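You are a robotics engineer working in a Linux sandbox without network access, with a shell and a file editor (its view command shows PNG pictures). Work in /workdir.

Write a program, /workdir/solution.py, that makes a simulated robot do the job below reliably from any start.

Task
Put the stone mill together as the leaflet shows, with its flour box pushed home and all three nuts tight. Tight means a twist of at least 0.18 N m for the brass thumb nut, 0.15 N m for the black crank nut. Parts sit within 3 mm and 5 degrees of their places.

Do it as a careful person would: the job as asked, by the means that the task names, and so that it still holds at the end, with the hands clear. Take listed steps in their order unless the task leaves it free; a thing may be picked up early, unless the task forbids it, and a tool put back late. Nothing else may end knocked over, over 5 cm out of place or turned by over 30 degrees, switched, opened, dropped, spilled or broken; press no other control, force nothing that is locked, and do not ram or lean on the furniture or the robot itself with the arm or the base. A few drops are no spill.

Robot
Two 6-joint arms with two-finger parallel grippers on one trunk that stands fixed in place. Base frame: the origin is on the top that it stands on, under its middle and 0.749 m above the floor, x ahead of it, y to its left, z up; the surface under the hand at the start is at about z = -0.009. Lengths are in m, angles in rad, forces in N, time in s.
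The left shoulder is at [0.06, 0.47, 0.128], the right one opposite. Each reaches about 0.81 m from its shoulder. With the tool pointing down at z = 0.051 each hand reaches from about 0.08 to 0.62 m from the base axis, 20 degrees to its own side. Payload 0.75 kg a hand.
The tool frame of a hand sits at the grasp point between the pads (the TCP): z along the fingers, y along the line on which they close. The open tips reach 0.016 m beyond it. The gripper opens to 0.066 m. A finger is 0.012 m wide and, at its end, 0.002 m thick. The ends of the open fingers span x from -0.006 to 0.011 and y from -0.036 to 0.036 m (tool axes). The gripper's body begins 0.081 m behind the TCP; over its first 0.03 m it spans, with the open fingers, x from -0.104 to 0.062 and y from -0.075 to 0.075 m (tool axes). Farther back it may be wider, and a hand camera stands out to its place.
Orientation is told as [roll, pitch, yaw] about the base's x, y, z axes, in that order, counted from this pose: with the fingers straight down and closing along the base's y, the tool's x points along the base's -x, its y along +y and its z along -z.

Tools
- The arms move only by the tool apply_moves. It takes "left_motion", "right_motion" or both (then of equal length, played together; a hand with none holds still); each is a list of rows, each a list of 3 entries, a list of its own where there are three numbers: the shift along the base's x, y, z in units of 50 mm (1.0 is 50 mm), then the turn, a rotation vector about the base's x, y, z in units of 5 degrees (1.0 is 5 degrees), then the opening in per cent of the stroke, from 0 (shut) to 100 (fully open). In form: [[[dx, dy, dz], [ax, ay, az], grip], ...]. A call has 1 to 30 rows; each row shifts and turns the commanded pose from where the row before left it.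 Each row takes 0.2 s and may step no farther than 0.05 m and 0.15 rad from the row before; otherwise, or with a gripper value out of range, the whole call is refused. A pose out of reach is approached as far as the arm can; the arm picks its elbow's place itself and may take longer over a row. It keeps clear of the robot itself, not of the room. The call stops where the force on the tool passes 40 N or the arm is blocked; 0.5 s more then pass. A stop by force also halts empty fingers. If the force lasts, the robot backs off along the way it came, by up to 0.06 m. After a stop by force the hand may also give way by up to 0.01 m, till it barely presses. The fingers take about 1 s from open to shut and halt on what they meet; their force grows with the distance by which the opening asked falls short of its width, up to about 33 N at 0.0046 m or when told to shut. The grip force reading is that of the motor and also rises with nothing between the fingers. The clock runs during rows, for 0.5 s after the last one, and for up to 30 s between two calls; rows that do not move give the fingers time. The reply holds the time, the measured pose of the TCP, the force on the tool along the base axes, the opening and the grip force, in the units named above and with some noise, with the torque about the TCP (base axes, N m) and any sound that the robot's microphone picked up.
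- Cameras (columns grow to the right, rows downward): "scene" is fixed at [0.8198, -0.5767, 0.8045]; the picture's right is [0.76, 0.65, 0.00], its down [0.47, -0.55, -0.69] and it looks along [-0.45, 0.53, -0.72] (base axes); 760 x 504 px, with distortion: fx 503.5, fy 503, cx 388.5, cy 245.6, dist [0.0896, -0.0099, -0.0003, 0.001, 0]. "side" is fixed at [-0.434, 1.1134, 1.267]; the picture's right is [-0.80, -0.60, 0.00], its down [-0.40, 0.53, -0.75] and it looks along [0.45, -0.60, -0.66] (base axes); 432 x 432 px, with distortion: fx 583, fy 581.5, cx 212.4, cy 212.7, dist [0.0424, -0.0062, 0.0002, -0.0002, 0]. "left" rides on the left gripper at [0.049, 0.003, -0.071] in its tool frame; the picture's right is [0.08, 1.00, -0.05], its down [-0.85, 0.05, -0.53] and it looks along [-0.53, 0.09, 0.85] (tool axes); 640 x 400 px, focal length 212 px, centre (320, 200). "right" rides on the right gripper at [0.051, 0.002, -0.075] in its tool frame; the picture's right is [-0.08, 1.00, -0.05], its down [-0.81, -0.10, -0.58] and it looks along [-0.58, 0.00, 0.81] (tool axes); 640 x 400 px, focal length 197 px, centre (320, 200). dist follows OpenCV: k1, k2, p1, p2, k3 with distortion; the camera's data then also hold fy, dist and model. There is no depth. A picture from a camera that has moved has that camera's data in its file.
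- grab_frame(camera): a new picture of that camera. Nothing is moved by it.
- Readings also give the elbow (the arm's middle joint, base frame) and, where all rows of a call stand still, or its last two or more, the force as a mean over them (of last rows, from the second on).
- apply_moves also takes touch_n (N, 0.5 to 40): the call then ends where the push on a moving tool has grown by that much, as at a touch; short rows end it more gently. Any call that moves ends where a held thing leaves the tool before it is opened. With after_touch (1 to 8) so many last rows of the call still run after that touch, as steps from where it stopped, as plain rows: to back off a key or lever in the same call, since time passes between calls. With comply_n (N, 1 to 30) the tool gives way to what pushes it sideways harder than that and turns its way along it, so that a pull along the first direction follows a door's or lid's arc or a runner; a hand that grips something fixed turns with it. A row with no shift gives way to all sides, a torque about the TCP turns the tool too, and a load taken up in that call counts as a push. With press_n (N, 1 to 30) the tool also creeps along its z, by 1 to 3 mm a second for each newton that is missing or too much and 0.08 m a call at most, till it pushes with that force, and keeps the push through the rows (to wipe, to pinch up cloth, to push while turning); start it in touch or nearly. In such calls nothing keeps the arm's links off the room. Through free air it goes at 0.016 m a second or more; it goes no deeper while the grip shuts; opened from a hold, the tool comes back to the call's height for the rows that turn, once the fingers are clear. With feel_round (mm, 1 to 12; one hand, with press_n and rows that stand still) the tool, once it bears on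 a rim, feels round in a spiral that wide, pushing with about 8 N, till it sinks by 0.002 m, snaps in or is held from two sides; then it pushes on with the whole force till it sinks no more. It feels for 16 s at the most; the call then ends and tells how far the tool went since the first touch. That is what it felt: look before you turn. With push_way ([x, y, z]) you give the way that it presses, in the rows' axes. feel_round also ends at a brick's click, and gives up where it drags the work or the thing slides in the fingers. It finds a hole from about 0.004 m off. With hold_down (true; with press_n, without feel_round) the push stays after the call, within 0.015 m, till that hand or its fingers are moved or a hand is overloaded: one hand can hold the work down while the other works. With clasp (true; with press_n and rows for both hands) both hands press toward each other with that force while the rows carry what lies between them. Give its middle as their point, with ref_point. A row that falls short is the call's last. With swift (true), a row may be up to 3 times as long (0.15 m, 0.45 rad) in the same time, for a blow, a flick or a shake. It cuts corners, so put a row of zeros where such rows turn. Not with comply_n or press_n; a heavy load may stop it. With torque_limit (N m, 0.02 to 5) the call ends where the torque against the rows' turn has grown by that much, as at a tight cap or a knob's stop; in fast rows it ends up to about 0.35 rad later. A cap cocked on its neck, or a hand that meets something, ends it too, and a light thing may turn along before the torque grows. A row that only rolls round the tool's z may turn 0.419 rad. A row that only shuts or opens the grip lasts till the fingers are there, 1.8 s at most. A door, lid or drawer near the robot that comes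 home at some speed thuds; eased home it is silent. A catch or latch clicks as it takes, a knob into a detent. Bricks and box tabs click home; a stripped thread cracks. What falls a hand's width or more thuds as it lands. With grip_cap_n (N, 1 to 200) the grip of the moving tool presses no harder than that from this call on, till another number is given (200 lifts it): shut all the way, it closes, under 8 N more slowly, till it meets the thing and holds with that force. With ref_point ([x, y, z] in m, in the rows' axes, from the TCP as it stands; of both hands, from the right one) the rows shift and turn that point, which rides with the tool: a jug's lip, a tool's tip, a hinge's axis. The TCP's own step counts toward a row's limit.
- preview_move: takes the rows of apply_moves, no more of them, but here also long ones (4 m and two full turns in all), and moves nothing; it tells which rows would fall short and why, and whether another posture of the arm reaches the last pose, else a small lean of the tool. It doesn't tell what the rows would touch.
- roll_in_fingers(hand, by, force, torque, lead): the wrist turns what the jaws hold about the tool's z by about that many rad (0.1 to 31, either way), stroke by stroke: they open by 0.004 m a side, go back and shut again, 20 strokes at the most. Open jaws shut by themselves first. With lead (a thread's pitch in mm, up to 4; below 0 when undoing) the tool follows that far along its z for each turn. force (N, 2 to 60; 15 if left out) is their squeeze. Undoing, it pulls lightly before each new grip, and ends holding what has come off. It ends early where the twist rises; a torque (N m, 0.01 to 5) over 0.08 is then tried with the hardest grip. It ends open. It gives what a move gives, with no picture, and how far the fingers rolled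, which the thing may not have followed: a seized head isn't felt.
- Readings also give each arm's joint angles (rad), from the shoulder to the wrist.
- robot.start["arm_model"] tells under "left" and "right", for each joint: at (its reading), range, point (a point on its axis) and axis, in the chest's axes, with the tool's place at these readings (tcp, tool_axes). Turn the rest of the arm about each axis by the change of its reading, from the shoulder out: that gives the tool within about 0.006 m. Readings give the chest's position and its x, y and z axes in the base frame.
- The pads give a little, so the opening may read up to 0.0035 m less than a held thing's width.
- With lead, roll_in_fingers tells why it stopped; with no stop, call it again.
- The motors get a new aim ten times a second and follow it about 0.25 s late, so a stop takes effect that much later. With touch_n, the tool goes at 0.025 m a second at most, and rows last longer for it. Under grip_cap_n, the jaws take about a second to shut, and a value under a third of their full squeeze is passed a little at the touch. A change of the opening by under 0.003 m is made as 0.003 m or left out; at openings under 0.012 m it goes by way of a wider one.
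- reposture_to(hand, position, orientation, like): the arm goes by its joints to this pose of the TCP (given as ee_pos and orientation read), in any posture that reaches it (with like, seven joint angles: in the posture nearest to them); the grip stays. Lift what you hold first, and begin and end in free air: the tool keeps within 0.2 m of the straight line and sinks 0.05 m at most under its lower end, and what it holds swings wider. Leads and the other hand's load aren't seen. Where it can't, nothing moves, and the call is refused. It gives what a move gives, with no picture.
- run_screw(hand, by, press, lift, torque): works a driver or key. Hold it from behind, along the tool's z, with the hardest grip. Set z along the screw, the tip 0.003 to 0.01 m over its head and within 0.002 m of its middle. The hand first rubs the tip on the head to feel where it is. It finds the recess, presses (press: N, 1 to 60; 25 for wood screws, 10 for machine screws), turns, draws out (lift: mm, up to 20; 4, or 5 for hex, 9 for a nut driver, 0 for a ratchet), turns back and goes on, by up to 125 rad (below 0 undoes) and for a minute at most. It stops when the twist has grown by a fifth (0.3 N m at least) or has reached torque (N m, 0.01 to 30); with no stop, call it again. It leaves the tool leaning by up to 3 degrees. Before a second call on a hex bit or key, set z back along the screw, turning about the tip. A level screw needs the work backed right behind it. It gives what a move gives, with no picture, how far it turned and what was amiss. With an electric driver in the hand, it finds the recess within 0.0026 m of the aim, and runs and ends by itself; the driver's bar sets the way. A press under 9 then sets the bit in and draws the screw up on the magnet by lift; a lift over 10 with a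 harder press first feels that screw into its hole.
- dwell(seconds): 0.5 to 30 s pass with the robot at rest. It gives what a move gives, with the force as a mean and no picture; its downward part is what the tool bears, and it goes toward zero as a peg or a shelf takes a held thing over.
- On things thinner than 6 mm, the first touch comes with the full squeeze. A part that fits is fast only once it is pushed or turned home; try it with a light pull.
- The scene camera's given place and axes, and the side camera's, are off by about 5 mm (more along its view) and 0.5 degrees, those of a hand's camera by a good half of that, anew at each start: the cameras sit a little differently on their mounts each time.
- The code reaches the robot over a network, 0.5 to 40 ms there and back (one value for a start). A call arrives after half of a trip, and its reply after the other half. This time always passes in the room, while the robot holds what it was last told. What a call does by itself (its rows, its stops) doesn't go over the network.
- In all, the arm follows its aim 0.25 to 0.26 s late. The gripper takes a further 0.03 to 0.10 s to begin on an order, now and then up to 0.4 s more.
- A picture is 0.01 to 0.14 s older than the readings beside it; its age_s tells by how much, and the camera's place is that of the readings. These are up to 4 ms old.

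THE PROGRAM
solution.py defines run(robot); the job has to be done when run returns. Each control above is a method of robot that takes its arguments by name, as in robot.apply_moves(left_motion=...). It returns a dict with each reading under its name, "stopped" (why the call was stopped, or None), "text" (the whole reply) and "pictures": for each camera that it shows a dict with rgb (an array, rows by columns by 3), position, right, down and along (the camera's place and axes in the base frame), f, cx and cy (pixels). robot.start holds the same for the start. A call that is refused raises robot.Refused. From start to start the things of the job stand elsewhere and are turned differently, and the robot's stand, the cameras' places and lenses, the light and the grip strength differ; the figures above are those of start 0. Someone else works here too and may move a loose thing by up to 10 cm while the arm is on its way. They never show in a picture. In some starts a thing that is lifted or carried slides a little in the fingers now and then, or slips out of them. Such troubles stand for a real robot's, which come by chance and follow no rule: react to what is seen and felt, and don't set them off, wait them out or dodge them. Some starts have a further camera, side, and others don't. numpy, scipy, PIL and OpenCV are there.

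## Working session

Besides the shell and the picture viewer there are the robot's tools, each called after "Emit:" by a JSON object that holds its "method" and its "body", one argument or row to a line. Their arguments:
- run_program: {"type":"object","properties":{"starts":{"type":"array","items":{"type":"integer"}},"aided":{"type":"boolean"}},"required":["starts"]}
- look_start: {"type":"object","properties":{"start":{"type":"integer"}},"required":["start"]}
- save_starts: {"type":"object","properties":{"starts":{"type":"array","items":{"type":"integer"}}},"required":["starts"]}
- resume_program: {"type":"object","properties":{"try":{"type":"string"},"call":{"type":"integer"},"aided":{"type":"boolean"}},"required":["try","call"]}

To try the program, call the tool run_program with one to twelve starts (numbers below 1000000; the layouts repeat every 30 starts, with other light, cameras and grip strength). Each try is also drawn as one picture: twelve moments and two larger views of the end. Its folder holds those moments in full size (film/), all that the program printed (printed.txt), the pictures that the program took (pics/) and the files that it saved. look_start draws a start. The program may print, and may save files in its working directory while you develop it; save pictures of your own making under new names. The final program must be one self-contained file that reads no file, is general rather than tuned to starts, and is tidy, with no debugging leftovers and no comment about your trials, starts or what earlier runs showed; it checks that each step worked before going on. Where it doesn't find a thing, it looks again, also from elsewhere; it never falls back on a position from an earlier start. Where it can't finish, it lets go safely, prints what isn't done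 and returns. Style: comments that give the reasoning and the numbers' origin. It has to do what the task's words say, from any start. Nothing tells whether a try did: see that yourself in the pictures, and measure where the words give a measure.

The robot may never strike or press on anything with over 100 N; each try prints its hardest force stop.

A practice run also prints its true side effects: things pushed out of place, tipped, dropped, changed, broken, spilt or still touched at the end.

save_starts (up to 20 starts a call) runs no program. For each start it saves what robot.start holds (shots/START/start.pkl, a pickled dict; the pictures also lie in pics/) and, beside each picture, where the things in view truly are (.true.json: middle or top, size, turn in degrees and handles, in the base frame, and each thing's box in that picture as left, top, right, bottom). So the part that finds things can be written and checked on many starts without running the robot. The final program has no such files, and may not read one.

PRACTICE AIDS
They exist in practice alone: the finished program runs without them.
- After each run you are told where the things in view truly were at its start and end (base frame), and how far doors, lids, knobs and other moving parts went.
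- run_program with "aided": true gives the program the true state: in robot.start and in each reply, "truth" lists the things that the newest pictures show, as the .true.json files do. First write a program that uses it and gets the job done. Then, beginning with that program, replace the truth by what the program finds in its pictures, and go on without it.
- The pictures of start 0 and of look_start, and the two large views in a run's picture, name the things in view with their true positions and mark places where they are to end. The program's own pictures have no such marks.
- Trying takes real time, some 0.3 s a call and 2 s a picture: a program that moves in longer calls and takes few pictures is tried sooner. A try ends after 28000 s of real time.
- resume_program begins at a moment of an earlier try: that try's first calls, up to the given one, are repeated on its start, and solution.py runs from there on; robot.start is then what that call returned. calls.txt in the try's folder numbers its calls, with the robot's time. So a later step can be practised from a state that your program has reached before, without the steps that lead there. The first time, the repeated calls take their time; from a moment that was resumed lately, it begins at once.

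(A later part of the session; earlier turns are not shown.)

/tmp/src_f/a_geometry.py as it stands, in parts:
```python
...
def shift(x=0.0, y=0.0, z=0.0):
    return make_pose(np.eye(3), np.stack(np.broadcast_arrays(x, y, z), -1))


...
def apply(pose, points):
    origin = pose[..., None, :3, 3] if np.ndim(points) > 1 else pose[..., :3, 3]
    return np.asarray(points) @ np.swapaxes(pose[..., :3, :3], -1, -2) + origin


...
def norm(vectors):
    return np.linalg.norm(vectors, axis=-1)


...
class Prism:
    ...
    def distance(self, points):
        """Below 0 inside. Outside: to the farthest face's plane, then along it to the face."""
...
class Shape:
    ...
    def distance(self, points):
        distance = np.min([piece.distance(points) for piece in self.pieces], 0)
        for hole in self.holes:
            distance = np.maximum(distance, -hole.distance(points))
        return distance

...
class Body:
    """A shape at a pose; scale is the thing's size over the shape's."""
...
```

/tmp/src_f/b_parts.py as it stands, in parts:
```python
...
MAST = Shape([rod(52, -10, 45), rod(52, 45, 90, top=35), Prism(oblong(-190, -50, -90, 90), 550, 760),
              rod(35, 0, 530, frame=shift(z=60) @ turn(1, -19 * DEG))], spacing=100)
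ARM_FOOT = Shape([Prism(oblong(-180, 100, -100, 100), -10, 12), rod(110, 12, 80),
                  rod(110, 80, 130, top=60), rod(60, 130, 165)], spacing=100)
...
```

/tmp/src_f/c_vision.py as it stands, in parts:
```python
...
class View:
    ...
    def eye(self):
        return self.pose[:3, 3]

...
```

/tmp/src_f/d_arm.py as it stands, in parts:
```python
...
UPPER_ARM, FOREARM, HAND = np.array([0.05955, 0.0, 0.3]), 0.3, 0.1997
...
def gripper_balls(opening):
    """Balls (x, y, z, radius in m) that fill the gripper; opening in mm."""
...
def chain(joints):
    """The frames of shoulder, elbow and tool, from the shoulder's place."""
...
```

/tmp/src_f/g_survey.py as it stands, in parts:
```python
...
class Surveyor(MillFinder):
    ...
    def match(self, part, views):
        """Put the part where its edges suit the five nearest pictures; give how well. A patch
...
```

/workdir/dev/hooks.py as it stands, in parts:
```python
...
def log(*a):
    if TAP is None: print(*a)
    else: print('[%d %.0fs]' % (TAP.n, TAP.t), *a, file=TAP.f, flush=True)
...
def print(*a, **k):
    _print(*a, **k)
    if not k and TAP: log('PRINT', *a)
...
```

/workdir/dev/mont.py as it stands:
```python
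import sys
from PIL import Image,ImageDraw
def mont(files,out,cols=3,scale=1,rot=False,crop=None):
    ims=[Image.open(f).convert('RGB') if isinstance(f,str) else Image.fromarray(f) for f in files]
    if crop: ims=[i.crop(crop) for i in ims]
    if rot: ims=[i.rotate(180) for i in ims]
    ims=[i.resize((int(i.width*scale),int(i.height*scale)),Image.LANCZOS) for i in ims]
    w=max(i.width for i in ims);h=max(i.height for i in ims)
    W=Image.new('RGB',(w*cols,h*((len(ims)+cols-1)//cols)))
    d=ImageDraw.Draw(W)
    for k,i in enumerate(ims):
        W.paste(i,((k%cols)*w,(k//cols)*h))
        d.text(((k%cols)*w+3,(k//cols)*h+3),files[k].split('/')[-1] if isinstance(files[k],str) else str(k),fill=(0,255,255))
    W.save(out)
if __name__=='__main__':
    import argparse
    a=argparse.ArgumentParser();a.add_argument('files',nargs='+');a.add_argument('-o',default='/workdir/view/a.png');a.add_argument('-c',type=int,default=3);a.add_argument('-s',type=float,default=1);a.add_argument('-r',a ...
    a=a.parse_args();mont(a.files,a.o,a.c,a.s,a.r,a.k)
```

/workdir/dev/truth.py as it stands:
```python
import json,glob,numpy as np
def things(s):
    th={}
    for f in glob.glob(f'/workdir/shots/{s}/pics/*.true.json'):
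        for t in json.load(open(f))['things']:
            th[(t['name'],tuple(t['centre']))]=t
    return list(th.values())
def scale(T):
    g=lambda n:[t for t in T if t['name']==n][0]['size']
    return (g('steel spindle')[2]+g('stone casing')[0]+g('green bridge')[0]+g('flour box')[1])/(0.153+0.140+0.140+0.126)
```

View /workdir/runs/032_start288/film.png

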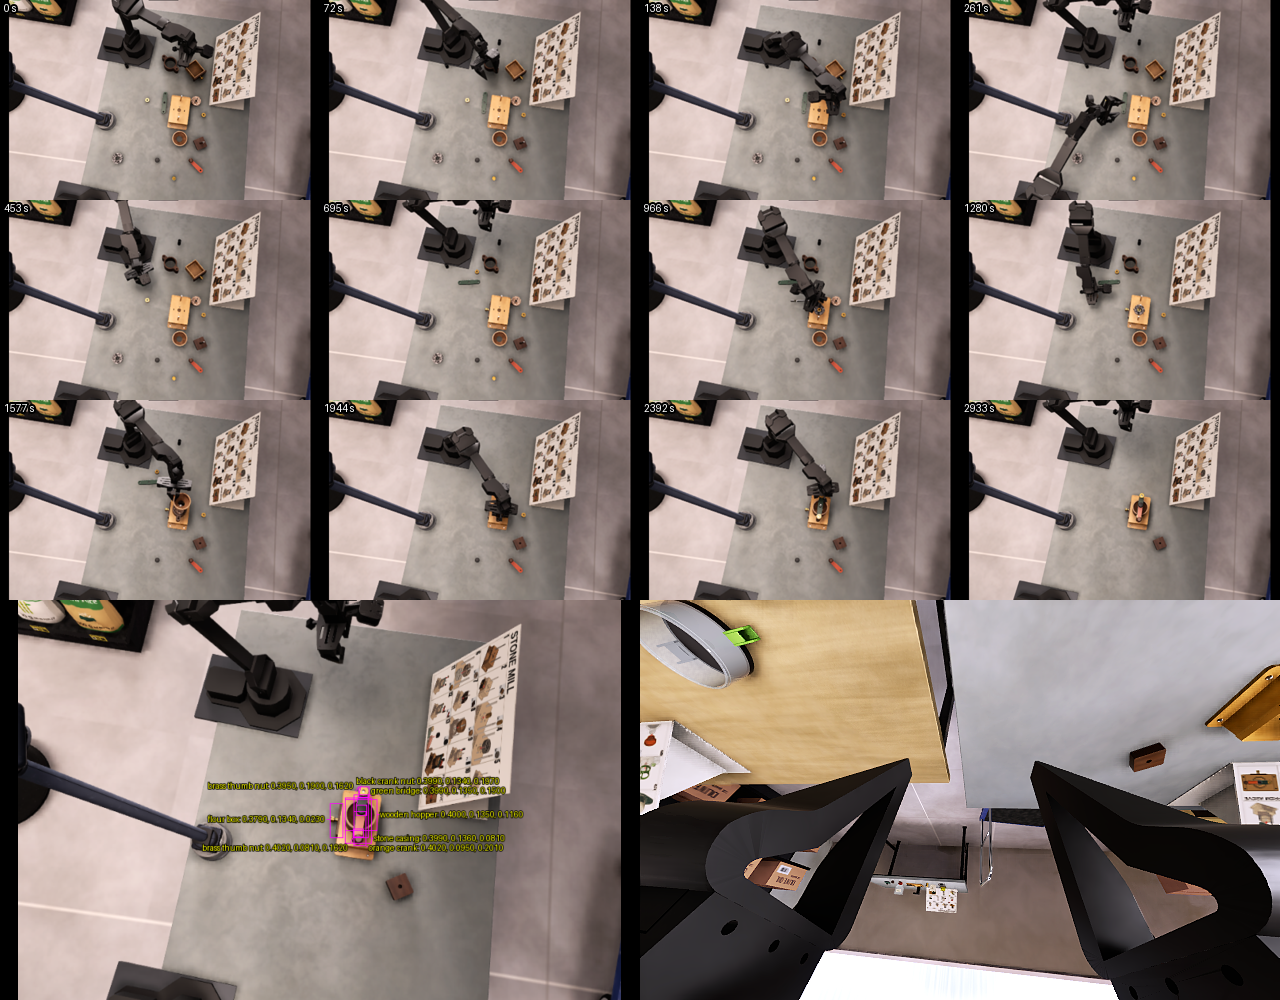

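```bash
cd /workdir && cat dev/lib.py | head -40; ls runs | sed 's/_.*//' | uniq -c | tail -12; grep -c "would meet" runs/*/out.log | grep -v ":0" ; grep -h "REACH .*short by" runs/*/out.log | sed 's/.*row [0-9]*: //; s/; short.*//' | sort | uniq -c
```

```text
import glob,sys,pickle,time
sys.path.insert(0,'/workdir/dev')
for _f in sorted(glob.glob('/workdir/src/*.py')): exec(compile(open(_f).read(),_f,'exec'))
from mont import mont
import truth
np.set_printoptions(precision=2,suppress=True,linewidth=220)
def overlay(view,bodies,others=(),k=3,crop=None,rot=True,pad=12,size=None):
    P=[view.project(view.edges(b,[*others,*[o for o in bodies if o is not b]])[0]) for b in bodies]
    if crop=='auto':
        A=np.vstack(P)
        if len(A)==0: A=np.array([[0,0],view.size])
        c=(A.min(0)+A.max(0))/2;h=min((A.max(0)-A.min(0)).max()/2+pad,199)
        c=np.clip(c,h,view.size-h);crop=(int(c[0]-h),int(c[1]-h),int(c[0]-h)+int(2*h),int(c[1]-h)+int(2*h))
    if crop is None: crop=(0,0,*view.size)
    im=view.picture['rgb'].astype(np.float32)[crop[1]:crop[3],crop[0]:crop[2]]
    if size: k=size/max(im.shape[:2])
    im=cv2.resize(im,None,fx=k,fy=k,interpolation=cv2.INTER_CUBIC).clip(0,255)
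    im=(255*(im/255)**0.8).astype(np.uint8)
    for i,p in enumerate(P):
        for u in (p-crop[:2]+0.5)*k-0.5: cv2.circle(im,(int(round(u[0]*8)),int(round(u[1]*8))),6,[(0,255,0),(255,0,255),(0,255,255),(255,255,0)][i%4],-1,cv2.LINE_AA,3)
    return np.ascontiguousarray(im[::-1,::-1]) if rot and view.size[0]==640 else im
from scipy.spatial import cKDTree
R0=np.diag([-1.,1,-1])
def rpose(r,h): return make_pose(Rotation.from_euler('xyz',r[h+'_orientation']).as_matrix()@R0,r[h+'_ee_pos'])
def coarse(v,b,reach=40,rolls=(-4,-2,0,2,4),zooms=(0.94,0.97,1,1.03,1.06)):
    best=(-1,b.pose)
    ax=unit(b.middle-v.eye)
    for r in rolls:
        for z in zooms:
            P=shift(*v.eye)@nudged(np.eye(4),np.r_[(z-1)*(b.middle-v.eye),ax*r*DEG])@shift(*-v.eye)@b.pose
            for re in (reach,8):
                pts,al=v.edges(b.at(P),gap=5)
                if len(pts)<8: s=-1;break
                S=v.shift_scores(pts,al,re);j,i=np.unravel_index(S.argmax(),S.shape);s=S.max()
                c=pts.mean(0);a=unit(c-v.eye);a2=v.rays(v.project(c)+[i-re,j-re])
                P=shift(*v.eye)@nudged(np.eye(4),np.r_[0,0,0,np.cross(a,a2)])@shift(*-v.eye)@P
            if s>best[0]: best=(s,P)
    return best
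def fitdims(fn,D,free,obs,spreads=(3,2,1.5,1,1),sig=3.0,verbose=True):
    """obs: list of dict(views,pose,prior,leeway,scale); fn(D)->Shape"""
      1 021
     12 022
     12 023
      1 024
      1 025
      1 026
     12 027
      4 028
     12 029
     12 030
     12 031
     12 032
runs/023_start128/out.log:104
runs/023_start132/out.log:11
runs/023_start137/out.log:9
runs/023_start140/out.log:2
runs/027_start170/out.log:1
runs/028_start2/out.log:1
runs/030_start221/out.log:1
runs/030_start222/out.log:5
runs/032_start288/out.log:20
      2 joint 5 at its end (1 is at the shoulder)
      6 the arm can't take that pose from this posture
    153 the arm would meet the robot's body
```

```bash
cd /workdir && cat > dev/meet.py <<'EOF'
from lib import *
import re
rows=[]
for r in ['023_start132','023_start137','023_start140','027_start170','028_start2','030_start221','030_start222','032_start288']:
    V,M=pickle.load(open('runs/%s/log.pkl'%r,'rb'))
    ns=[int(re.match(r'\[(\d+)',l).group(1)) for l in open('runs/%s/out.log'%r) if 'would meet' in l]
    for m in M:
        if m['n'] in ns:
            q=m['q1']; sh=np.array([.06,.47 if m['side']=='left' else -.47,.128])
            qq=q+m['l1']
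            F=shift(*sh)@chain(q)
            B=gripper_balls(round(m['w']*1000)); C=apply(F[2],B[:,:3])
            foot=Body('f',ARM_FOOT,shift(*sh[:2])).distance(C)-B[:,3]
            mast=Body('f',MAST,np.eye(4)).distance(C)-B[:,3]
            up=apply(F[0],np.linspace(0,1,11)[:,None]*UPPER_ARM)
            own=norm(C[:,None]-up)-B[:,3:]
            k=foot.argmin()
            print(r,m['n'],q,'foot %.0f'%(foot.min()*1000),'ball',(B[k,:3]*1000).round(),'r %.0f z %.0f'%((norm((C[k]-sh)[:2])-B[k,3])*1000,C[k,2]*1000),'mast %.0f'%(mast.min()*1000),'own',(own.min(0)[:5]*1000).round())
EOF
python dev/meet.py
```

```text
023_start132 656 [-1.94 -0.43  2.59  0.12  1.12 -2.52] foot 13 ball [ -9.  28. -27.] r 121 z 90 mast 210 own [107. 101. 102. 109. 121.]
023_start132 662 [-1.93 -0.43  2.6   0.12  1.09 -2.52] foot 11 ball [ -9.  28. -27.] r 120 z 86 mast 210 own [106. 100. 102. 110. 122.]
023_start132 664 [-1.93 -0.43  2.6   0.12  1.09 -2.52] foot 11 ball [ -9.  28. -27.] r 120 z 86 mast 210 own [106. 100. 102. 110. 122.]
023_start132 666 [-1.93 -0.43  2.6   0.12  1.09 -2.52] foot 11 ball [ -9.  28. -27.] r 120 z 86 mast 210 own [106. 100. 102. 110. 122.]
023_start132 668 [-1.93 -0.43  2.6   0.12  1.09 -2.52] foot 12 ball [ -9.  28. -27.] r 121 z 86 mast 210 own [106. 100. 102. 110. 122.]
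023_start132 670 [-1.93 -0.42  2.6   0.12  1.09 -2.52] foot 12 ball [ -9.  28. -27.] r 121 z 85 mast 210 own [106. 100. 102. 110. 123.]
023_start132 672 [-1.93 -0.42  2.6   0.12  1.09 -2.52] foot 12 ball [ -9.  28. -27.] r 122 z 85 mast 209 own [106. 100. 102. 110. 123.]
023_start132 674 [-1.93 -0.42  2.6   0.12  1.08 -2.52] foot 12 ball [ -9.  28. -27.] r 122 z 84 mast 209 own [105. 100. 102. 110. 123.]
023_start132 676 [-1.93 -0.42  2.6   0.12  1.08 -2.52] foot 12 ball [ -9.  28. -27.] r 122 z 84 mast 209 own [105. 100. 102. 110. 123.]
023_start132 678 [-1.93 -0.42  2.6   0.12  1.08 -2.52] foot 13 ball [ -9.  28. -27.] r 122 z 84 mast 209 own [105. 100. 102. 110. 123.]
023_start132 680 [-1.93 -0.42  2.61  0.12  1.07 -2.52] foot 13 ball [ -9.  28. -27.] r 122 z 83 mast 209 own [105. 100. 102. 110. 123.]
023_start137 955 [-2.    0.25  1.24  0.17  1.54  1.82] foot 340 ball [-14. -67. -89.] r 366 z 315 mast -18 own [410. 386. 364. 342. 323.]
023_start137 964 [ 1.92  0.18  1.71 -0.01  1.24 -0.5 ] foot 255 ball [ 55.   5. -78.] r 338 z 198 mast -7 own [345. 329. 316. 305. 295.]
023_start137 967 [ 2.03  0.49  1.16 -0.08  1.7   2.7 ] foot 318 ball [ -1. -19.  15.] r 439 z 133 mast -20 own [400. 374. 348. 324. 300.]
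023_start137 970 [ 2.03  0.47  1.16 -0.08  1.7   2.7 ] foot 309 ball [ -1. -34.  15.] r 432 z 141 mast -23 own [399. 373. 348. 323. 299.]
023_start137 972 [ 2.03  0.47  1.16 -0.08  1.7   2.7 ] foot 309 ball [ -1. -34.  15.] r 433 z 141 mast -22 own [400. 374. 348. 323. 299.]
023_start137 974 [ 2.03  0.46  1.16 -0.07  1.7   2.7 ] foot 310 ball [ -1. -34.  15.] r 433 z 146 mast -23 own [399. 373. 348. 323. 299.]
023_start137 976 [ 2.03  0.46  1.16 -0.07  1.7   2.7 ] foot 310 ball [ -1. -34.  15.] r 433 z 147 mast -23 own [399. 373. 347. 323. 299.]
023_start137 978 [ 2.04  0.45  1.16 -0.06  1.69  2.7 ] foot 312 ball [ -1. -34.  15.] r 433 z 150 mast -24 own [399. 373. 347. 322. 299.]
023_start137 980 [ 2.04  0.44  1.16 -0.07  1.69  2.7 ] foot 312 ball [ -1. -34.  15.] r 433 z 151 mast -24 own [399. 373. 347. 322. 299.]
030_start221 767 [-2.69  0.34  2.16  0.29  1.7  -2.38] foot 33 ball [-1. 34. 15.] r 142 z 67 mast 494 own [155. 154. 151. 148. 152.]
030_start222 1267 [-2.17  0.35  2.06  1.21  1.03 -2.27] foot 195 ball [ 14.  67. -97.] r 305 z 94 mast 4 own [306. 295. 287. 276. 263.]
030_start222 1269 [-2.17  0.36  2.05  1.19  1.05 -2.28] foot 197 ball [ 14.  67. -97.] r 306 z 94 mast 3 own [308. 297. 288. 279. 265.]
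030_start222 1271 [-2.17  0.36  2.04  1.19  1.05 -2.28] foot 197 ball [ 14.  67. -97.] r 306 z 94 mast 4 own [308. 297. 288. 279. 265.]
030_start222 1273 [-2.17  0.36  2.04  1.18  1.05 -2.29] foot 197 ball [ 14.  67. -97.] r 307 z 94 mast 4 own [308. 297. 288. 280. 266.]
030_start222 1275 [-2.17  0.36  2.03  1.17  1.06 -2.29] foot 198 ball [ 14.  67. -97.] r 307 z 94 mast 4 own [309. 297. 288. 281. 267.]
032_start288 853 [-1.77 -0.4   2.48  0.02  1.41  0.05] foot 11 ball [  7. -18.  15.] r 120 z 82 mast 158 own [112. 107. 110. 120. 135.]
032_start288 857 [-1.75 -0.58  2.55  0.01  1.33  0.08] foot 11 ball [  7. -18.  15.] r 120 z 84 mast 181 own [ 95.  94. 101. 116. 134.]
032_start288 861 [-1.76 -0.57  2.54  0.02  1.34  0.07] foot 11 ball [  7. -18.  15.] r 119 z 86 mast 181 own [ 96.  94. 101. 116. 133.]
032_start288 865 [-1.79 -0.08  2.36  0.03  1.55  0.03] foot 10 ball [  7. -18.  15.] r 120 z 75 mast 130 own [131. 131. 126. 129. 137.]
032_start288 869 [-1.76 -0.56  2.54  0.02  1.34  0.06] foot 11 ball [  7. -18.  15.] r 120 z 84 mast 180 own [ 96.  95. 102. 116. 134.]
032_start288 873 [-1.65 -0.09  2.36 -0.05  1.55 -0.06] foot 8 ball [ 7. 18. 15.] r 118 z 77 mast 131 own [129. 130. 126. 128. 137.]
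032_start288 877 [-1.69 -0.57  2.55 -0.02  1.33 -0.12] foot 10 ball [ 7. 18. 15.] r 119 z 84 mast 184 own [ 95.  94. 102. 116. 134.]
032_start288 883 [-1.79  0.06  2.31  0.03  1.64  0.03] foot 8 ball [  7. -18.  15.] r 118 z 75 mast 113 own [130. 138. 134. 133. 138.]
032_start288 885 [-1.79  0.06  2.31  0.03  1.62  0.03] foot 9 ball [  7. -18.  15.] r 119 z 73 mast 113 own [131. 140. 134. 133. 139.]
032_start288 887 [-1.79  0.07  2.31  0.03  1.61  0.02] foot 10 ball [  7. -18.  15.] r 120 z 68 mast 113 own [134. 141. 134. 134. 140.]
032_start288 889 [-1.79  0.07  2.32  0.03  1.59  0.02] foot 10 ball [  7. -18.  15.] r 120 z 65 mast 113 own [135. 140. 134. 134. 140.]
032_start288 891 [-1.79  0.07  2.32  0.03  1.58  0.02] foot 10 ball [  7. -18.  15.] r 120 z 63 mast 113 own [136. 139. 134. 134. 141.]
032_start288 894 [-1.79  0.08  2.33  0.03  1.57  0.02] foot 10 ball [  7. -18.  15.] r 120 z 59 mast 111 own [138. 139. 134. 135. 142.]
032_start288 896 [-1.79  0.09  2.33  0.03  1.55  0.02] foot 9 ball [  7. -18.  15.] r 119 z 56 mast 111 own [139. 138. 133. 135. 142.]
032_start288 901 [-1.79  0.14  2.34  0.02  1.52  0.02] foot 9 ball [  7. -18.  15.] r 119 z 44 mast 109 own [146. 139. 135. 137. 146.]
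032_start288 903 [-1.79  0.14  2.34  0.02  1.51  0.02] foot 9 ball [  7. -18.  15.] r 119 z 42 mast 108 own [147. 139. 135. 138. 146.]
032_start288 905 [-1.79  0.15  2.34  0.02  1.5   0.02] foot 10 ball [  7. -18.  15.] r 120 z 40 mast 107 own [149. 139. 136. 139. 147.]
032_start288 907 [-1.78  0.15  2.34  0.02  1.49  0.02] foot 10 ball [  7. -18.  15.] r 120 z 38 mast 107 own [148. 139. 136. 139. 148.]
032_start288 910 [-1.78  0.18  2.34  0.03  1.48  0.02] foot 9 ball [  7. -18.  15.] r 119 z 33 mast 107 own [149. 140. 136. 140. 149.]
032_start288 912 [-1.78  0.18  2.34  0.03  1.48  0.02] foot 9 ball [  7. -18.  15.] r 119 z 33 mast 107 own [149. 140. 137. 140. 149.]
```

```bash
cd /workdir && awk '{n=$1; gsub(/\[/,"",n); if (n+0>=225 && n+0<=413) print}' runs/032_start282/out.log | grep -v "anchor\|settle" | sed 's/apply_moves stopped in row//; s/: the force on the tool passed its limit//; s/(the readings.*//' | cut -c1-200 | head -120; sed -n 150,230p dev/hooks.py | cut -c1-260
```

```text
[225 542s]     to [-135.8    8.3] err [-3.7  5.7  3.1  1.1  0.4 -0.6] F [-19.   8.  -4.] push 18
[226 543s]     to [-139.     8.3] err [-1.8  1.7  1.7  0.1  0.3 -0.2] F [ 5. 20. -5.] 
[226 543s]  SLIDE False [-140.8    0.6   10.     0.2    0.3   -0.2]
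[228 544s]   hold sup 0.75 n 566 [ 0.1  0.2  0.   0.  -0.1  1.2] w 12.3
[231 549s]     to [-144.1    8.3] err [-2.8 -0.9 -2.3 -0.3  0.2 -0.1] F [ 4. 18.  1.] push 0
[232 550s]     to [-143.6    8.3] err [-3.1  0.1 -0.6 -0.   0.6 -0.2] F [-7. -7. -4.] push 3
[233 551s]     to [-143.     8.3] err [-2.9  1.2  1.2  0.2  0.6 -0.3] F [-12. -19.  -5.] push 6
[234 553s]     to [-141.9    8.3] err [-4.   2.   1.5  0.4  0.5 -0.5] F [-16. -16.  -0.] push 9
[235 554s]     to [-142.4    8.3] err [-3.3  2.2  1.7  0.4  0.5 -0.5] F [-18. -14.  -0.] push 12
[236 556s]     to [-142.2    8.3] err [-3.4  2.3  1.7  0.4  0.5 -0.4] F [-14.  13.   6.] push 15
[237 557s]     to [-142.3    8.3] err [-3.2  2.8  2.   0.5  0.5 -0.4] F [-17.   4.   4.] push 18
[238 559s]     to [-141.8    8.3] err [-3.6  3.2  1.   0.6  0.3 -0.2] F [-25.  -7.  -0.] push 21
[239 560s]     to [-142.1    8.3] err [-3.3  3.3  1.1  0.5 -0.1 -0.1] F [-25.  -4.  -2.] push 24
[240 561s]     to [-145.2    8.3] err [-0.2 -1.2  1.3  0.   0.  -0.1] F [ 7. 26. -3.] 
[240 561s]  SLIDE False [-145.5   -1.2    9.6    0.     0.    -0.1]
[242 562s]   hold sup 0.75 n 569 [-0.   0.5  0.4 -1.  -0.2 -0.4] w 12.3
[246 567s]     to [-143.9    9.8] err [-0.5 -0.1  0.5 -0.   0.1 -0. ] F [ -8. -24.  -3.] push 0
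[247 569s]     to [-138.8    9.8] err [-2.7  1.1 -0.1 -0.1  0.2  0.2] F [ -8. -26.  -3.] push 0
[248 571s]     to [-135.4    9.8] err [-6.   2.6  0.1  0.3  0.3  0.5] F [-0. 10.  5.] push 0
[249 572s]     to [-137.8    9.8] err [-2.7  1.1 -0.6  0.1  0.   0.5] F [-1. 17. -5.] push 3
[250 574s]     to [-136.9    9.8] err [-3.   0.6  1.5  0.1 -0.   0.6] F [ 2. 28. -4.] push 6
[251 575s]     to [-136.1    9.8] err [-4.   1.6  1.4  0.2  0.1  0.4] F [-21. -32.  -3.] push 9
[252 576s]     to [-136.9    9.8] err [-3.6  1.9 -0.6  0.2 -0.   0.7] F [-13.  -2.   1.] push 12
[253 578s]     to [-137.4    9.8] err [-1.9  0.4  0.2 -0.  -0.4  0.8] F [-14.   4.  -5.] push 15
[254 579s]    STOP  5 (right hand) at 40 N 
[255 581s]     to [-135.3    9.8] err [-5.   0.8  1.   0.1 -0.2  0.7] F [ -5. -17.  -4.] push 18
[257 583s]     to [-137.3    9.8] err [-2.2  3.5  1.   0.7 -0.3  0.7] F [-21.   1.   4.] push 21
[258 584s]    STOP  3 (right hand) at 40 N 
[259 586s]     to [-135.6    9.8] err [-4.8  2.2  1.   0.4 -0.5  0.9] F [ -7. -24.  -5.] push 24
[261 588s]    STOP  5 (right hand) at 40 N 
[262 589s]     to [-137.4    9.8] err [-1.7  2.7  2.7  0.2 -1.3  1.2] F [ -6. -26.  -5.] push 27
[264 592s]     to [-135.3    9.8] err [-3.2  3.5  1.6  0.2 -1.8  1.5] F [-30.  -2.   4.] push 30
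[265 593s]     to [-138.9    9.8] err [-0.6 -0.9 -2.3 -0.  -0.3  0.9] F [ 3. 10. -8.] 
[265 593s]  SLIDE False [-139.6    1.6    7.5   -0.1   -0.3    0.9]
[267 594s]   hold sup 0.75 n 563 [-1.7  0.3  1.2 -1.3 -2.5 -3.3] w 13.0
[273 602s]     to [-148.7    9.8] err [-0.3 -0.  -2.3  0.   0.2 -0.1] F [ 6. 27. -0.] push 0
[274 604s]     to [-143.2    9.8] err [-1.9  0.6  3.8  0.1 -0.1 -0.1] F [ -6. -15.  -2.] push 0
[275 606s]     to [-138.3    9.8] err [-6.8  1.2  5.2  0.3  0.1  0.3] F [ -9. -25.  -2.] push 0
[276 608s]     to [-141.8    9.8] err [-3.1  2.5  3.9  0.6  0.1  0.3] F [-3.  8.  6.] push 3
[277 610s]     to [-141.4    9.8] err [-2.4  0.3  3.1  0.2 -0.2  0.9] F [-7.  0.  2.] push 6
[278 611s]     to [-140.1    9.8] err [-3.8  0.4  3.7  0.1 -0.2  0.9] F [-17. -24.  -2.] push 9
[279 612s]    STOP  3 (right hand) at 40 N 
[280 614s]     to [-140.9    9.8] err [-3.6  1.3  4.8  0.2 -0.1  0.5] F [ 0.  1. -0.] push 12
[282 616s]     to [-141.5    9.8] err [-2.4  1.3 -0.3  0.2 -0.3  1.1] F [-14.  11.   3.] push 15
[283 618s]     to [-140.3    9.8] err [-3.4  1.2  0.9  0.1 -0.3  1. ] F [-25. -27.  -4.] push 18
[284 619s]    STOP  3 (right hand) at 40 N 
[285 620s]     to [-140.5    9.8] err [-3.4  0.7  1.2  0.1 -0.5  1.1] F [ -4. -17.  -4.] push 21
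[287 623s]    STOP  5 (right hand) at 40 N 
[288 624s]     to [-141.1    9.8] err [-2.2  0.4  1.4 -0.1 -1.   1.3] F [ -6. -24.  -4.] push 24
[290 626s]    STOP  4 (right hand) at 40 N 
[291 628s]     to [-140.1    9.8] err [-3.8  0.5  2.6 -0.1 -1.   1.5] F [ -5. -18.  -4.] push 27
[293 630s]     to [-141.3    9.8] err [-1.   1.6 -0.8  0.  -1.8  1.6] F [-31. -10.  -2.] push 30
[294 631s]    STOP  3 (right hand) at 40 N 
[295 633s]     to [-138.2    9.8] err [-4.3  0.7  1.2 -0.1 -2.3  1.8] F [ -6. -23.  -4.] push 30
[297 634s]     to [-143.2    9.8] err [-1.9  0.9  1.   0.1  0.1 -0.2] F [ 4. 16.  2.] 
[297 634s]  SLIDE False [-145.1   -1.4   10.8    0.1    0.1   -0.2]
[299 635s]   hold sup 0.78 n 549 [-2.3 -1.5  2.   2.7 -2.7  2.2] w 12.3
[305 642s]     to [-144.    11.3] err [-0.6  0.   2.   0.3  0.3 -0.2] F [ -4. -15.   0.] push 0
[306 644s]     to [-139.    11.3] err [-4.1 -0.4  1.8  0.1  0.1  0.4] F [-11. -29.  -3.] push 0
[307 646s]     to [-138.8   11.3] err [-4.4 -0.2  2.  -0.   0.1  0.4] F [ -8. -11.   1.] push 3
[308 647s]     to [-140.1   11.3] err [-3.3  1.8  2.   0.2  0.2  0.3] F [-18. -33.  -3.] push 6
[309 648s]     to [-140.2   11.3] err [-3.3  2.3  0.2  0.3  0.2  0.3] F [-3. 28. -2.] push 9
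[310 650s]     to [-140.3   11.3] err [-3.1  2.7  1.8  0.7  0.1  0.2] F [-5. 36. -1.] push 12
[311 652s]    STOP  5 (right hand) at 40 N 
[312 653s]     to [-140.1   11.3] err [-3.6  1.5  3.6  0.5  0.1  0.2] F [ -7. -24.  -5.] push 15
[314 655s]    STOP  4 (right hand) at 40 N 
[315 657s]     to [-140.5   11.3] err [-2.8  1.5  5.5  0.4 -0.   0.3] F [ -6. -25.  -5.] push 18
[317 659s]    STOP  5 (right hand) at 40 N 
[318 660s]     to [-140.    11.3] err [-3.4  1.3  7.   0.3 -0.1  0.4] F [ -7. -25.  -4.] push 21
[320 664s]     to [-140.3   11.3] err [-2.1  2.6  1.2  0.5 -1.   0.8] F [-29. -14.   0.] push 24
[321 665s]    STOP  2 (right hand) at 40 N 
[322 666s]     to [-138.8   11.3] err [-4.2  2.4  2.4  0.3 -1.   1. ] F [ -4. -14.  -3.] push 27
[324 669s]     to [-140.2   11.3] err [-1.8  4.9 -1.2  0.7 -1.8  0.8] F [-34.  -7.  -3.] push 30
[325 670s]     to [-142.3   11.3] err [-1.4 -2.1  1.8 -0.2  0.4 -0.1] F [ 6. 32. -2.] 
[325 670s]  SLIDE False [-143.9   -2.    13.1   -0.2    0.4   -0.1]
[327 672s] PRINT At the box: the box doesn't go in.
[327 672s] STATE before box cpu 192 ['308436']
[327 672s] ===== box
[330 678s]   hold sup 0.75 n 549 [ 0.3 -0.3  0.2  0.4  0.5  0.1] w 12.3
[334 685s] REACH box right cost 4.0 tilt 30 w 12 [ 405.84 -164.39   -5.1 ] -> [250.43 136.3    2.44]
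[339 695s]   spot box sup 0.80 n 527 [-0.2 -0.3 -1.4  0.   0.2  0.7] z -1.4 
[341 697s]   spot box sup 0.80 n 531 [-0.1  0.1  0.4  0.   0.2 -0.1] z -1.0 
[349 704s]   hold sup 0.84 n 457 [ 2.   1.2  0.9 -1.3  0.3  0.4] w 12.5
[353 712s]   hold sup 0.86 n 458 [ 0.  -0.3  0.2  0.5  0.1 -0.1] w 12.3
[355 715s]   hold sup 0.86 n 458 [ 0. -0. -0.  0.  0.  0.] w 12.3
[357 719s]     to [-143.9    8.3] err [ 0.6  1.5  0.8  0.2  0.3 -0.2] F [ -4. -14.   1.] push 0
[358 721s]     to [-136.3    8.3] err [1.  0.  0.  0.  0.1 0.1] F [ -8. -19.  -0.] push 0
[359 722s]     to [-135.3    8.3] err [-0.  -0.1  0.   0.   0.1  0.1] F [ -4. -14.   1.] 
[359 722s]  SLIDE True [-135.3   -0.1    8.3    0.     0.1    0.1]
[360 723s]     to [-132.3    8.3] err [ 0.6  0.6  0.8  0.2 -0.   0.1] F [ -6. -16.   0.] push 0
[361 725s]     to [-125.1    8.3] err [ 0.2  0.3 -0.   0.1 -0.2 -0. ] F [ -8. -20.  -0.] push 0
[362 727s]     to [-115.2    8.3] err [-1.1 -0.6 -0.1  0.1  0.2 -0. ] F [ -8. -20.  -1.] push 0
[363 730s]     to [-106.2    8.3] err [ 1.  -0.2 -0.5 -0.1  0.   0.2] F [ -9. -21.  -2.] push 0
[364 733s]     to [-95.2   8.3] err [ 0.4  0.6 -0.8 -0.   0.4  0.1] F [-10. -19.  -0.] push 0
[365 734s]     to [-94.6   8.3] err [ 0.2 -0.6 -1.8 -0.1 -0.1 -0. ] F [10. 24. -2.] 
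[365 734s]  SLIDE True [-94.5  -0.6   6.6  -0.1  -0.1  -0. ]
[367 736s] REACH box left cost 1.9 tilt 10 w 18 [243.47 135.28   1.49] -> [288.59 138.54   2.44]
[378 759s]   spot box sup 0.72 n 569 [-1.3 -1.1  0.8  0.   0.2  0.2] z 7.4 
[380 761s]   spot box sup 0.72 n 590 [-0.1 -0.1 -0.   0.  -0.  -0.1] z 7.3 
[385 765s]   hold sup 0.66 n 552 [ 0.   0.1 -0.   0.1 -0.4  0.1] w 17.0
[386 768s]     to [-92.7   8.3] err [-3.1 -0.1 -1.4  0.   0.6  0.1] F [-5.  6. -6.] push 0
[387 769s]     to [-92.5   8.3] err [-3.4 -0.3 -1.4  0.   0.6  0.1] F [-9.  6. -7.] push 3
[388 770s]     to [-92.7   8.3] err [-3.  -0.6 -1.1 -0.1  0.5  0.2] F [-9. -4. -4.] push 6
[389 772s]     to [-92.4   8.3] err [-2.9 -1.5 -0.3 -0.2  0.4  0.4] F [-16.   4.  -9.] push 9
[390 773s]     to [-91.8   8.3] err [-2.3 -2.4 -0.2 -0.3  0.3  0.2] F [-11. -13.  -2.] push 12
[391 775s]     to [-90.1   8.3] err [ 0.7 -1.3  0.6 -0.4  0.1  0.2] F [-13.  -7.  -4.] push 15
[392 777s]     to [-81.7   8.3] err [ 0.8 -1.8  1.3 -0.4 -0.3  0.4] F [-19.  12.   3.] push 15
[393 780s]     to [-71.1   8.3] err [ 1.9 -1.   0.9 -0.1 -0.3  0.3] F [-22.  13.   2.] push 15
[394 782s]     to [-59.4   8.3] err [ 0.1 -1.5  0.8 -0.4 -0.3  0.1] F [-21.  12.   5.] push 13
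[395 785s]     to [-49.5   8.3] err [-2.5 -1.6 -0.2 -0.  -0.   0.1] F [-22.  16.   2.] push 11
[396 788s]     to [-42.    8.3] err [-3.4 -1.8 -0.5 -0.2  0.1 -0.1] F [-25.  16.   2.] push 11
[397 790s]     to [-35.9   8.3] err [-6.1 -1.7 -1.2  0.2  0.6 -0.1] F [-28.  16.   3.] push 11
[398 792s]     to [-35.3   8.3] err [-6.7 -1.8 -1.2  0.3  0.6 -0.1] F [-25.  10.   2.] push 11
[399 794s]     to [-38.9   8.3] err [-3.  -1.6 -1.2  0.3  0.6 -0.1] F [-13. -11.   2.] push 14
[400 795s]     to [-38.7   8.3] err [-3.2 -1.8 -1.1  0.1  0.5 -0.2] F [-15. -12.  -0.] push 17
[401 796s]     to [-41.8   8.3] err [ 0.2 -1.1 -0.8  0.1 -0.1  0. ] F [  7. -13.  -1.] 
[401 796s]  SLIDE False [-41.7  -1.1   7.5   0.1  -0.1   0. ]
[413 818s]  SEEN box 2 0.55 [-49.9  -0.7   8.5  -0.3  -0.8  -0.3] [([-27.1, 1.1, 8.1], -90, 1)]
[413 818s] STATE before bush cpu 209 ['308436']
[413 818s] ===== bush
@after(Hands, 'tell_way_up', lambda s, *a: QUIET.append(1))
def _(s, r, _, p, V): QUIET.pop(); log('WAYUP', r, p.name, p.middle * 1000, p.pose[:3, 2], true_now(p.name)); [note(v, [p], 'way') for v in V]
@after(Hands, 'track_down')
def _(s, r, _, name, last): log('TRACKED', name, last * 1000, s.loose[-1].name, s.loose[-1].middle * 1000, true_now(name))
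@after(Surveyor, 'fit_leaflet')
def _(s, r, _, *a): log('LEAFLET', [(b.pose[:2, 3] * 1000, round(heading(b.pose) / DEG)) for b in r], [(t['centre'][:2], t['yaw']) for t in TAP.truth.values() if t['name'] == 'leaflet'])
@after(Surveyor, 'identify')
def _(s, r, _, names, views, *a):
    log('IDENT', len(views), '%d/%d' % (len(r), len(names)), *['%s:%.0f%s' % (p.name, 1000 * min([norm(p.middle[:2] - t['centre'][:2]) for t in TAP.truth.values() if TN.get(t['name']) == p.name] or [-.001]), '^%d' % (lean(p.pose) / DEG) * bool(lean(p.pose) > .
@after(Arm, 'settle', lambda *a, **k: TAP.n)
def _(s, r, n, goal, *a, **k): log('  settle', TAP.n - n, mm(step_between(goal, s.pose)))
TRACE = []
def traced(s, r, _, goal, *a, **k):
    if TRACE and s.held:
        log('    to', in_mill(TRACE[0], goal @ s.held.pose)[[0, 2]], 'err', mm(step_between(goal @ s.held.pose, s.pose @ s.held.pose)), 'F', np.array(s.reply[s.side + '_wrist_force']).round(), 'push %.0f' % PUSH[0] if 'torques' in k else '')
PUSH = [0]
after(Arm, 'push', lambda s, g, p, f: PUSH.__setitem__(0, norm(f)))(lambda *a: 0)
after(Arm, 'move')(traced); after(Arm, 'wriggle')(traced)
@after(Fitter, 'ease_down', lambda s, *a: (TRACE.append(s), TAP.n)[1])
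def _(s, r, n, a, seat, goal): TRACE.clear(); log(' EASE', seat.name, r, TAP.n - n, a.held and in_mill(s, a.pose @ a.held.pose), true_in_mill(s, seat.name))
@after(Drawer, 'slide', lambda s, *a: TRACE.append(s))
def _(s, r, n, a, *_): TRACE.clear(); log(' SLIDE', r, a.held and in_mill(s, a.pose @ a.held.pose))
@after(Fitter, 'measure_spindle')
def _(s, r, _, arm): log(' SPINDLE', in_mill(s, s.named('spindle').pose), true_in_mill(s, 'spindle'))
@after(Fitter, 'measure_among')
def _(s, r, _, part, poses, views):
    log(' SEEN', part.name, len(views), '%.2f' % r, in_mill(s, part.pose), true_in_mill(s, part.name))
    for v in views: note(v, [part], 'seen', s.others(part))
@after(Hands, 'reach_for', lambda s, part, plan, *o: log('REACH', part.name, plan.arm.side, 'cost %.1f tilt %d w %.0f' % (plan.cost, tilt_of(plan.grasp), plan.width * 1000), part.pose[:3, 3] * 1000, '->', plan.goal[:3, 3] * 1000))
def _(*a): pass
TW = []
@after(Screwer, 'twist')
def _(s, r, *a): TW.append(r)
@after(Screwer, 'pull_tight')
def _(s, r, _, arm, T): s.look(arm); log(' PULL', np.array(TW), true_in_mill(s, s.mill[-1].name), true_in_mill(s, 'crank')); TW.clear()
@after(Screwer, 'screw', lambda s, arm, T, nut, seat: log('SCREW', nut.name, arm.side, 'arc', 7.5 * (len(T) - 1), 'tilt', round(180 - lean(T[0]) / DEG), in_mill(s, nut.pose)))
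def _(s, r, *a): log(' SCREWED', r)
@after(Screwer, 'cage')
def _(s, r, _, plan, *a): v = s.look(plan.arm); log('CAGE', plan.arm.side, tilt_of(plan.grasp), true_in_mill(s, 'crank')); note(v, [s.named('crank')], 'cage')
@after(Job, 'get_bearings')
def _(s, *a): save_state(s, 'bearings')
@wrap_method(Job, 'do_step')
def _(old, s, seat):
    if s.mill: save_state(s, 'before ' + seat.name)
    log('=====', seat.name); old(s, seat)
@after(Screwer, 'crank_error')
def _(s, r, *a): log('CRANK', r / DEG, true_in_mill(s, 'crank'))
```

```bash
cd /workdir && awk '{n=$1; gsub(/\[/,"",n); if (n+0>=180 && n+0<=226) print}' runs/032_start282/out.log | sed 's/apply_moves stopped in row//; s/: the force on the tool passed its limit//; s/(the readings.*//' | cut -c1-200 | head -70; grep "^\[35[3-7]" runs/032_start282/out.log | grep "anchor\|settle"; ls runs/032_start282/ov | head -40 | tr '\n' ' '; for d in runs/032_* runs/031_*; do echo -n "$d: "; awk '/===== bush/{exit} /SLIDE/{printf "%s ", substr($4,1,1)} /REACH box/{printf "| "}' $d/out.log; echo; done
```

```text
[181 474s]   hold sup 0.72 n 630 [-2.4 -1.6  1.   2.3 -0.3  0.3] w 12.6
[185 488s]   anchor [ 0.2 -0.  -0.4 -0.1  0.1  0.1]
[185 488s]   hold sup 0.73 n 626 [-0.1  0.7  0.1 -1.  -0.1  0. ] w 12.3
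[187 491s]   anchor [-0.1  0.1  0.2  0.  -0.  -0.1]
[187 491s]   hold sup 0.75 n 626 [ 0.   0.   0.1 -0.   0.1  0. ] w 12.3
[191 496s]   settle 4 [-0.2 -0.3 -0.2  0.  -0.1  0.2]
[192 498s]     to [-143.7    8.3] err [-0.8  0.9  2.6  0.2 -0.1  0.3] F [ -8. -25.  -2.] push 0
[193 499s]     to [-139.3    8.3] err [-4.6  2.7  4.5  0.2  0.1  0.3] F [ -8. -16.  -0.] push 0
[194 501s]     to [-139.9    8.3] err [-1.3  0.5 -1.9  0.  -0.3  0.4] F [ 1. 18.  6.] push 3
[195 503s]     to [-135.9    8.3] err [-4.6  0.6  1.3  0.1 -0.1  0.5] F [-10. -18.  -1.] push 3
[196 505s]     to [-136.6    8.3] err [-3.7  0.9  1.7  0.1 -0.1  0.6] F [-15. -26.  -2.] push 6
[197 506s]     to [-140.3    8.3] err [-0.4  0.2  0.7 -0.1 -0.   0.3] F [ 8. 26. -2.] 
[197 506s]  SLIDE False [-140.7    0.3    9.    -0.1    0.     0.3]
[199 507s]   anchor [ 0.3  0.2 -0.2 -0.1 -0.1 -0. ]
[199 507s]   hold sup 0.74 n 553 [-0.1  0.6  0.3 -1.2 -0.2 -0.4] w 12.3
[203 511s]   settle 4 [-0.4  0.  -0.2 -0.3  0.1  0. ]
[204 513s]     to [-143.9    8.3] err [ 0.1  0.1  0.4 -0.   0.   0.1] F [-1. -5.  2.] push 0
[205 515s]     to [-137.8    8.3] err [-3.7  1.1 -0.1 -0.2  0.   0.1] F [ -8. -21.  -1.] push 0
[206 516s]     to [-135.9    8.3] err [-5.6  1.4 -0.1  0.1  0.6  0.3] F [-2.  2. -1.] push 0
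[207 518s]     to [-137.9    8.3] err [-3.3  1.5 -0.1 -0.   0.3  0.3] F [ 4. 28. -2.] push 3
[208 519s]     to [-138.     8.3] err [-3.1  1.2  0.4  0.1  0.3  0.5] F [-2. 19. -3.] push 6
[209 520s]     to [-137.7    8.3] err [-3.1  1.2  0.5  0.1  0.1  0.4] F [-6. 16. -3.] push 9
[210 522s]     to [-137.6    8.3] err [-3.2  1.5  0.6  0.2  0.1  0.5] F [-6. 24.  1.] push 12
[211 523s]     to [-140.6    8.3] err [-0.4  1.6 -0.   0.2 -0.1  0.2] F [ 8. 27. -1.] 
[211 523s]  SLIDE False [-141.     2.8    8.3    0.2   -0.1    0.2]
[213 524s]   anchor [ 0.1 -0.1  0.   0.1  0.1  0.1]
[213 524s]   hold sup 0.73 n 560 [-0.1  0.4  0.2 -0.6  0.1  0.2] w 12.3
[216 527s]   settle 3 [ 0.7 -0.4 -0.6 -0.1 -0.2 -0.1]
[217 529s]     to [-142.8    8.3] err [-0.3 -0.8  0.5 -0.1  0.1 -0.2] F [ -8. -24.  -2.] push 0
[218 530s]     to [-137.4    8.3] err [-4.   0.4  0.2 -0.1  0.3 -0.4] F [-10. -25.  -2.] push 0
[219 532s]     to [-136.4    8.3] err [-4.7  2.   0.6  0.1  0.5 -0.2] F [-5. -8.  2.] push 0
[220 533s]     to [-137.4    8.3] err [-3.8  2.2  0.9  0.4  0.5 -0.2] F [ 2. 28. -2.] push 3
[221 535s]     to [-138.     8.3] err [-2.8  2.4  1.6  0.5  0.4 -0.3] F [ 1. 29. -2.] push 6
[222 536s]     to [-137.     8.3] err [-3.5  2.9  2.1  0.7  0.5 -0.4] F [-14.  -8.  -0.] push 9
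[223 538s]     to [-136.9    8.3] err [-2.6  5.9  2.9  1.1  0.3 -0.5] F [-10.  14.   3.] push 12
[224 540s]     to [-134.9    8.3] err [-4.5  5.9  2.9  1.1  0.3 -0.3] F [-19.  -3.  -1.] push 15
[225 542s]     to [-135.8    8.3] err [-3.7  5.7  3.1  1.1  0.4 -0.6] F [-19.   8.  -4.] push 18
[226 543s]     to [-139.     8.3] err [-1.8  1.7  1.7  0.1  0.3 -0.2] F [ 5. 20. -5.] 
[226 543s]  SLIDE False [-140.8    0.6   10.     0.2    0.3   -0.2]
[353 712s]   anchor [ 0.4 -0.2 -0.7  0.2  0.1 -0.1]
[355 715s]   anchor [-0.1 -0.1 -0.2  0.1 -0.2  0.1]
[356 717s]   settle 1 [-0.3 -0.5  0.2 -0.2  0.1  0.3]
0149spot.jpg 0152spot.jpg 0161hold.jpg 0165hold.jpg 0173spot.jpg 0175spot.jpg 0181hold.jpg 0185hold.jpg 0187hold.jpg 0199hold.jpg 0213hold.jpg 0228hold.jpg 0242hold.jpg 0267hold.jpg 0299hold.jpg 0330hold.jpg 0339spot.jpg 0341spot.jpg 0349hold.jpg 0353hold.jpg 0355hold.jpg 0378spot.jpg 0380spot.jpg 0385hold.jpg 0409seen.jpg 0413seen.jpg 0420spot.jpg 0423spot.jpg 0430hold.jpg 0434hold.jpg 0443spot.jpg 0445spot.jpg 0451hold.jpg 0455hold.jpg 0457hold.jpg 0463hold.jpg 0466seen.jpg 0472spot.jpg 0476spot.jpg 0478spot.jpg runs/032_start270: | | | T T | F 
runs/032_start274: | T T | F 
runs/032_start276: | F F F T T | F 
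runs/032_start277: | F T T | F 
runs/032_start281: | | T T | F 
runs/032_start282: | F F F F F F F | T T | F 
runs/032_start284: | F T T | F 
runs/032_start285: | T T | F 
runs/032_start288: | T T | F | F 
runs/032_start289: | T T | F 
runs/032_start290: | T T | F | F | F 
runs/032_start291: | T T | F 
runs/031_start240: | | T T | | | F 
runs/031_start244: | T T | | | | | | | | | | | | 
runs/031_start246: | 
runs/031_start247: | F F F F F F F | | F F F T T | | | | | | | | | | 
runs/031_start251: | | T T | | | F 
runs/031_start252: | T T | | | | | | | | | | | 
runs/031_start254: | 
runs/031_start255: | F T T | | | | | | | | | | | | 
runs/031_start258: | 
runs/031_start259: | T T | | | | | F | F 
runs/031_start261: | F T T | | | | | | | | | | 
runs/031_start262: | F T T | | | F 
```

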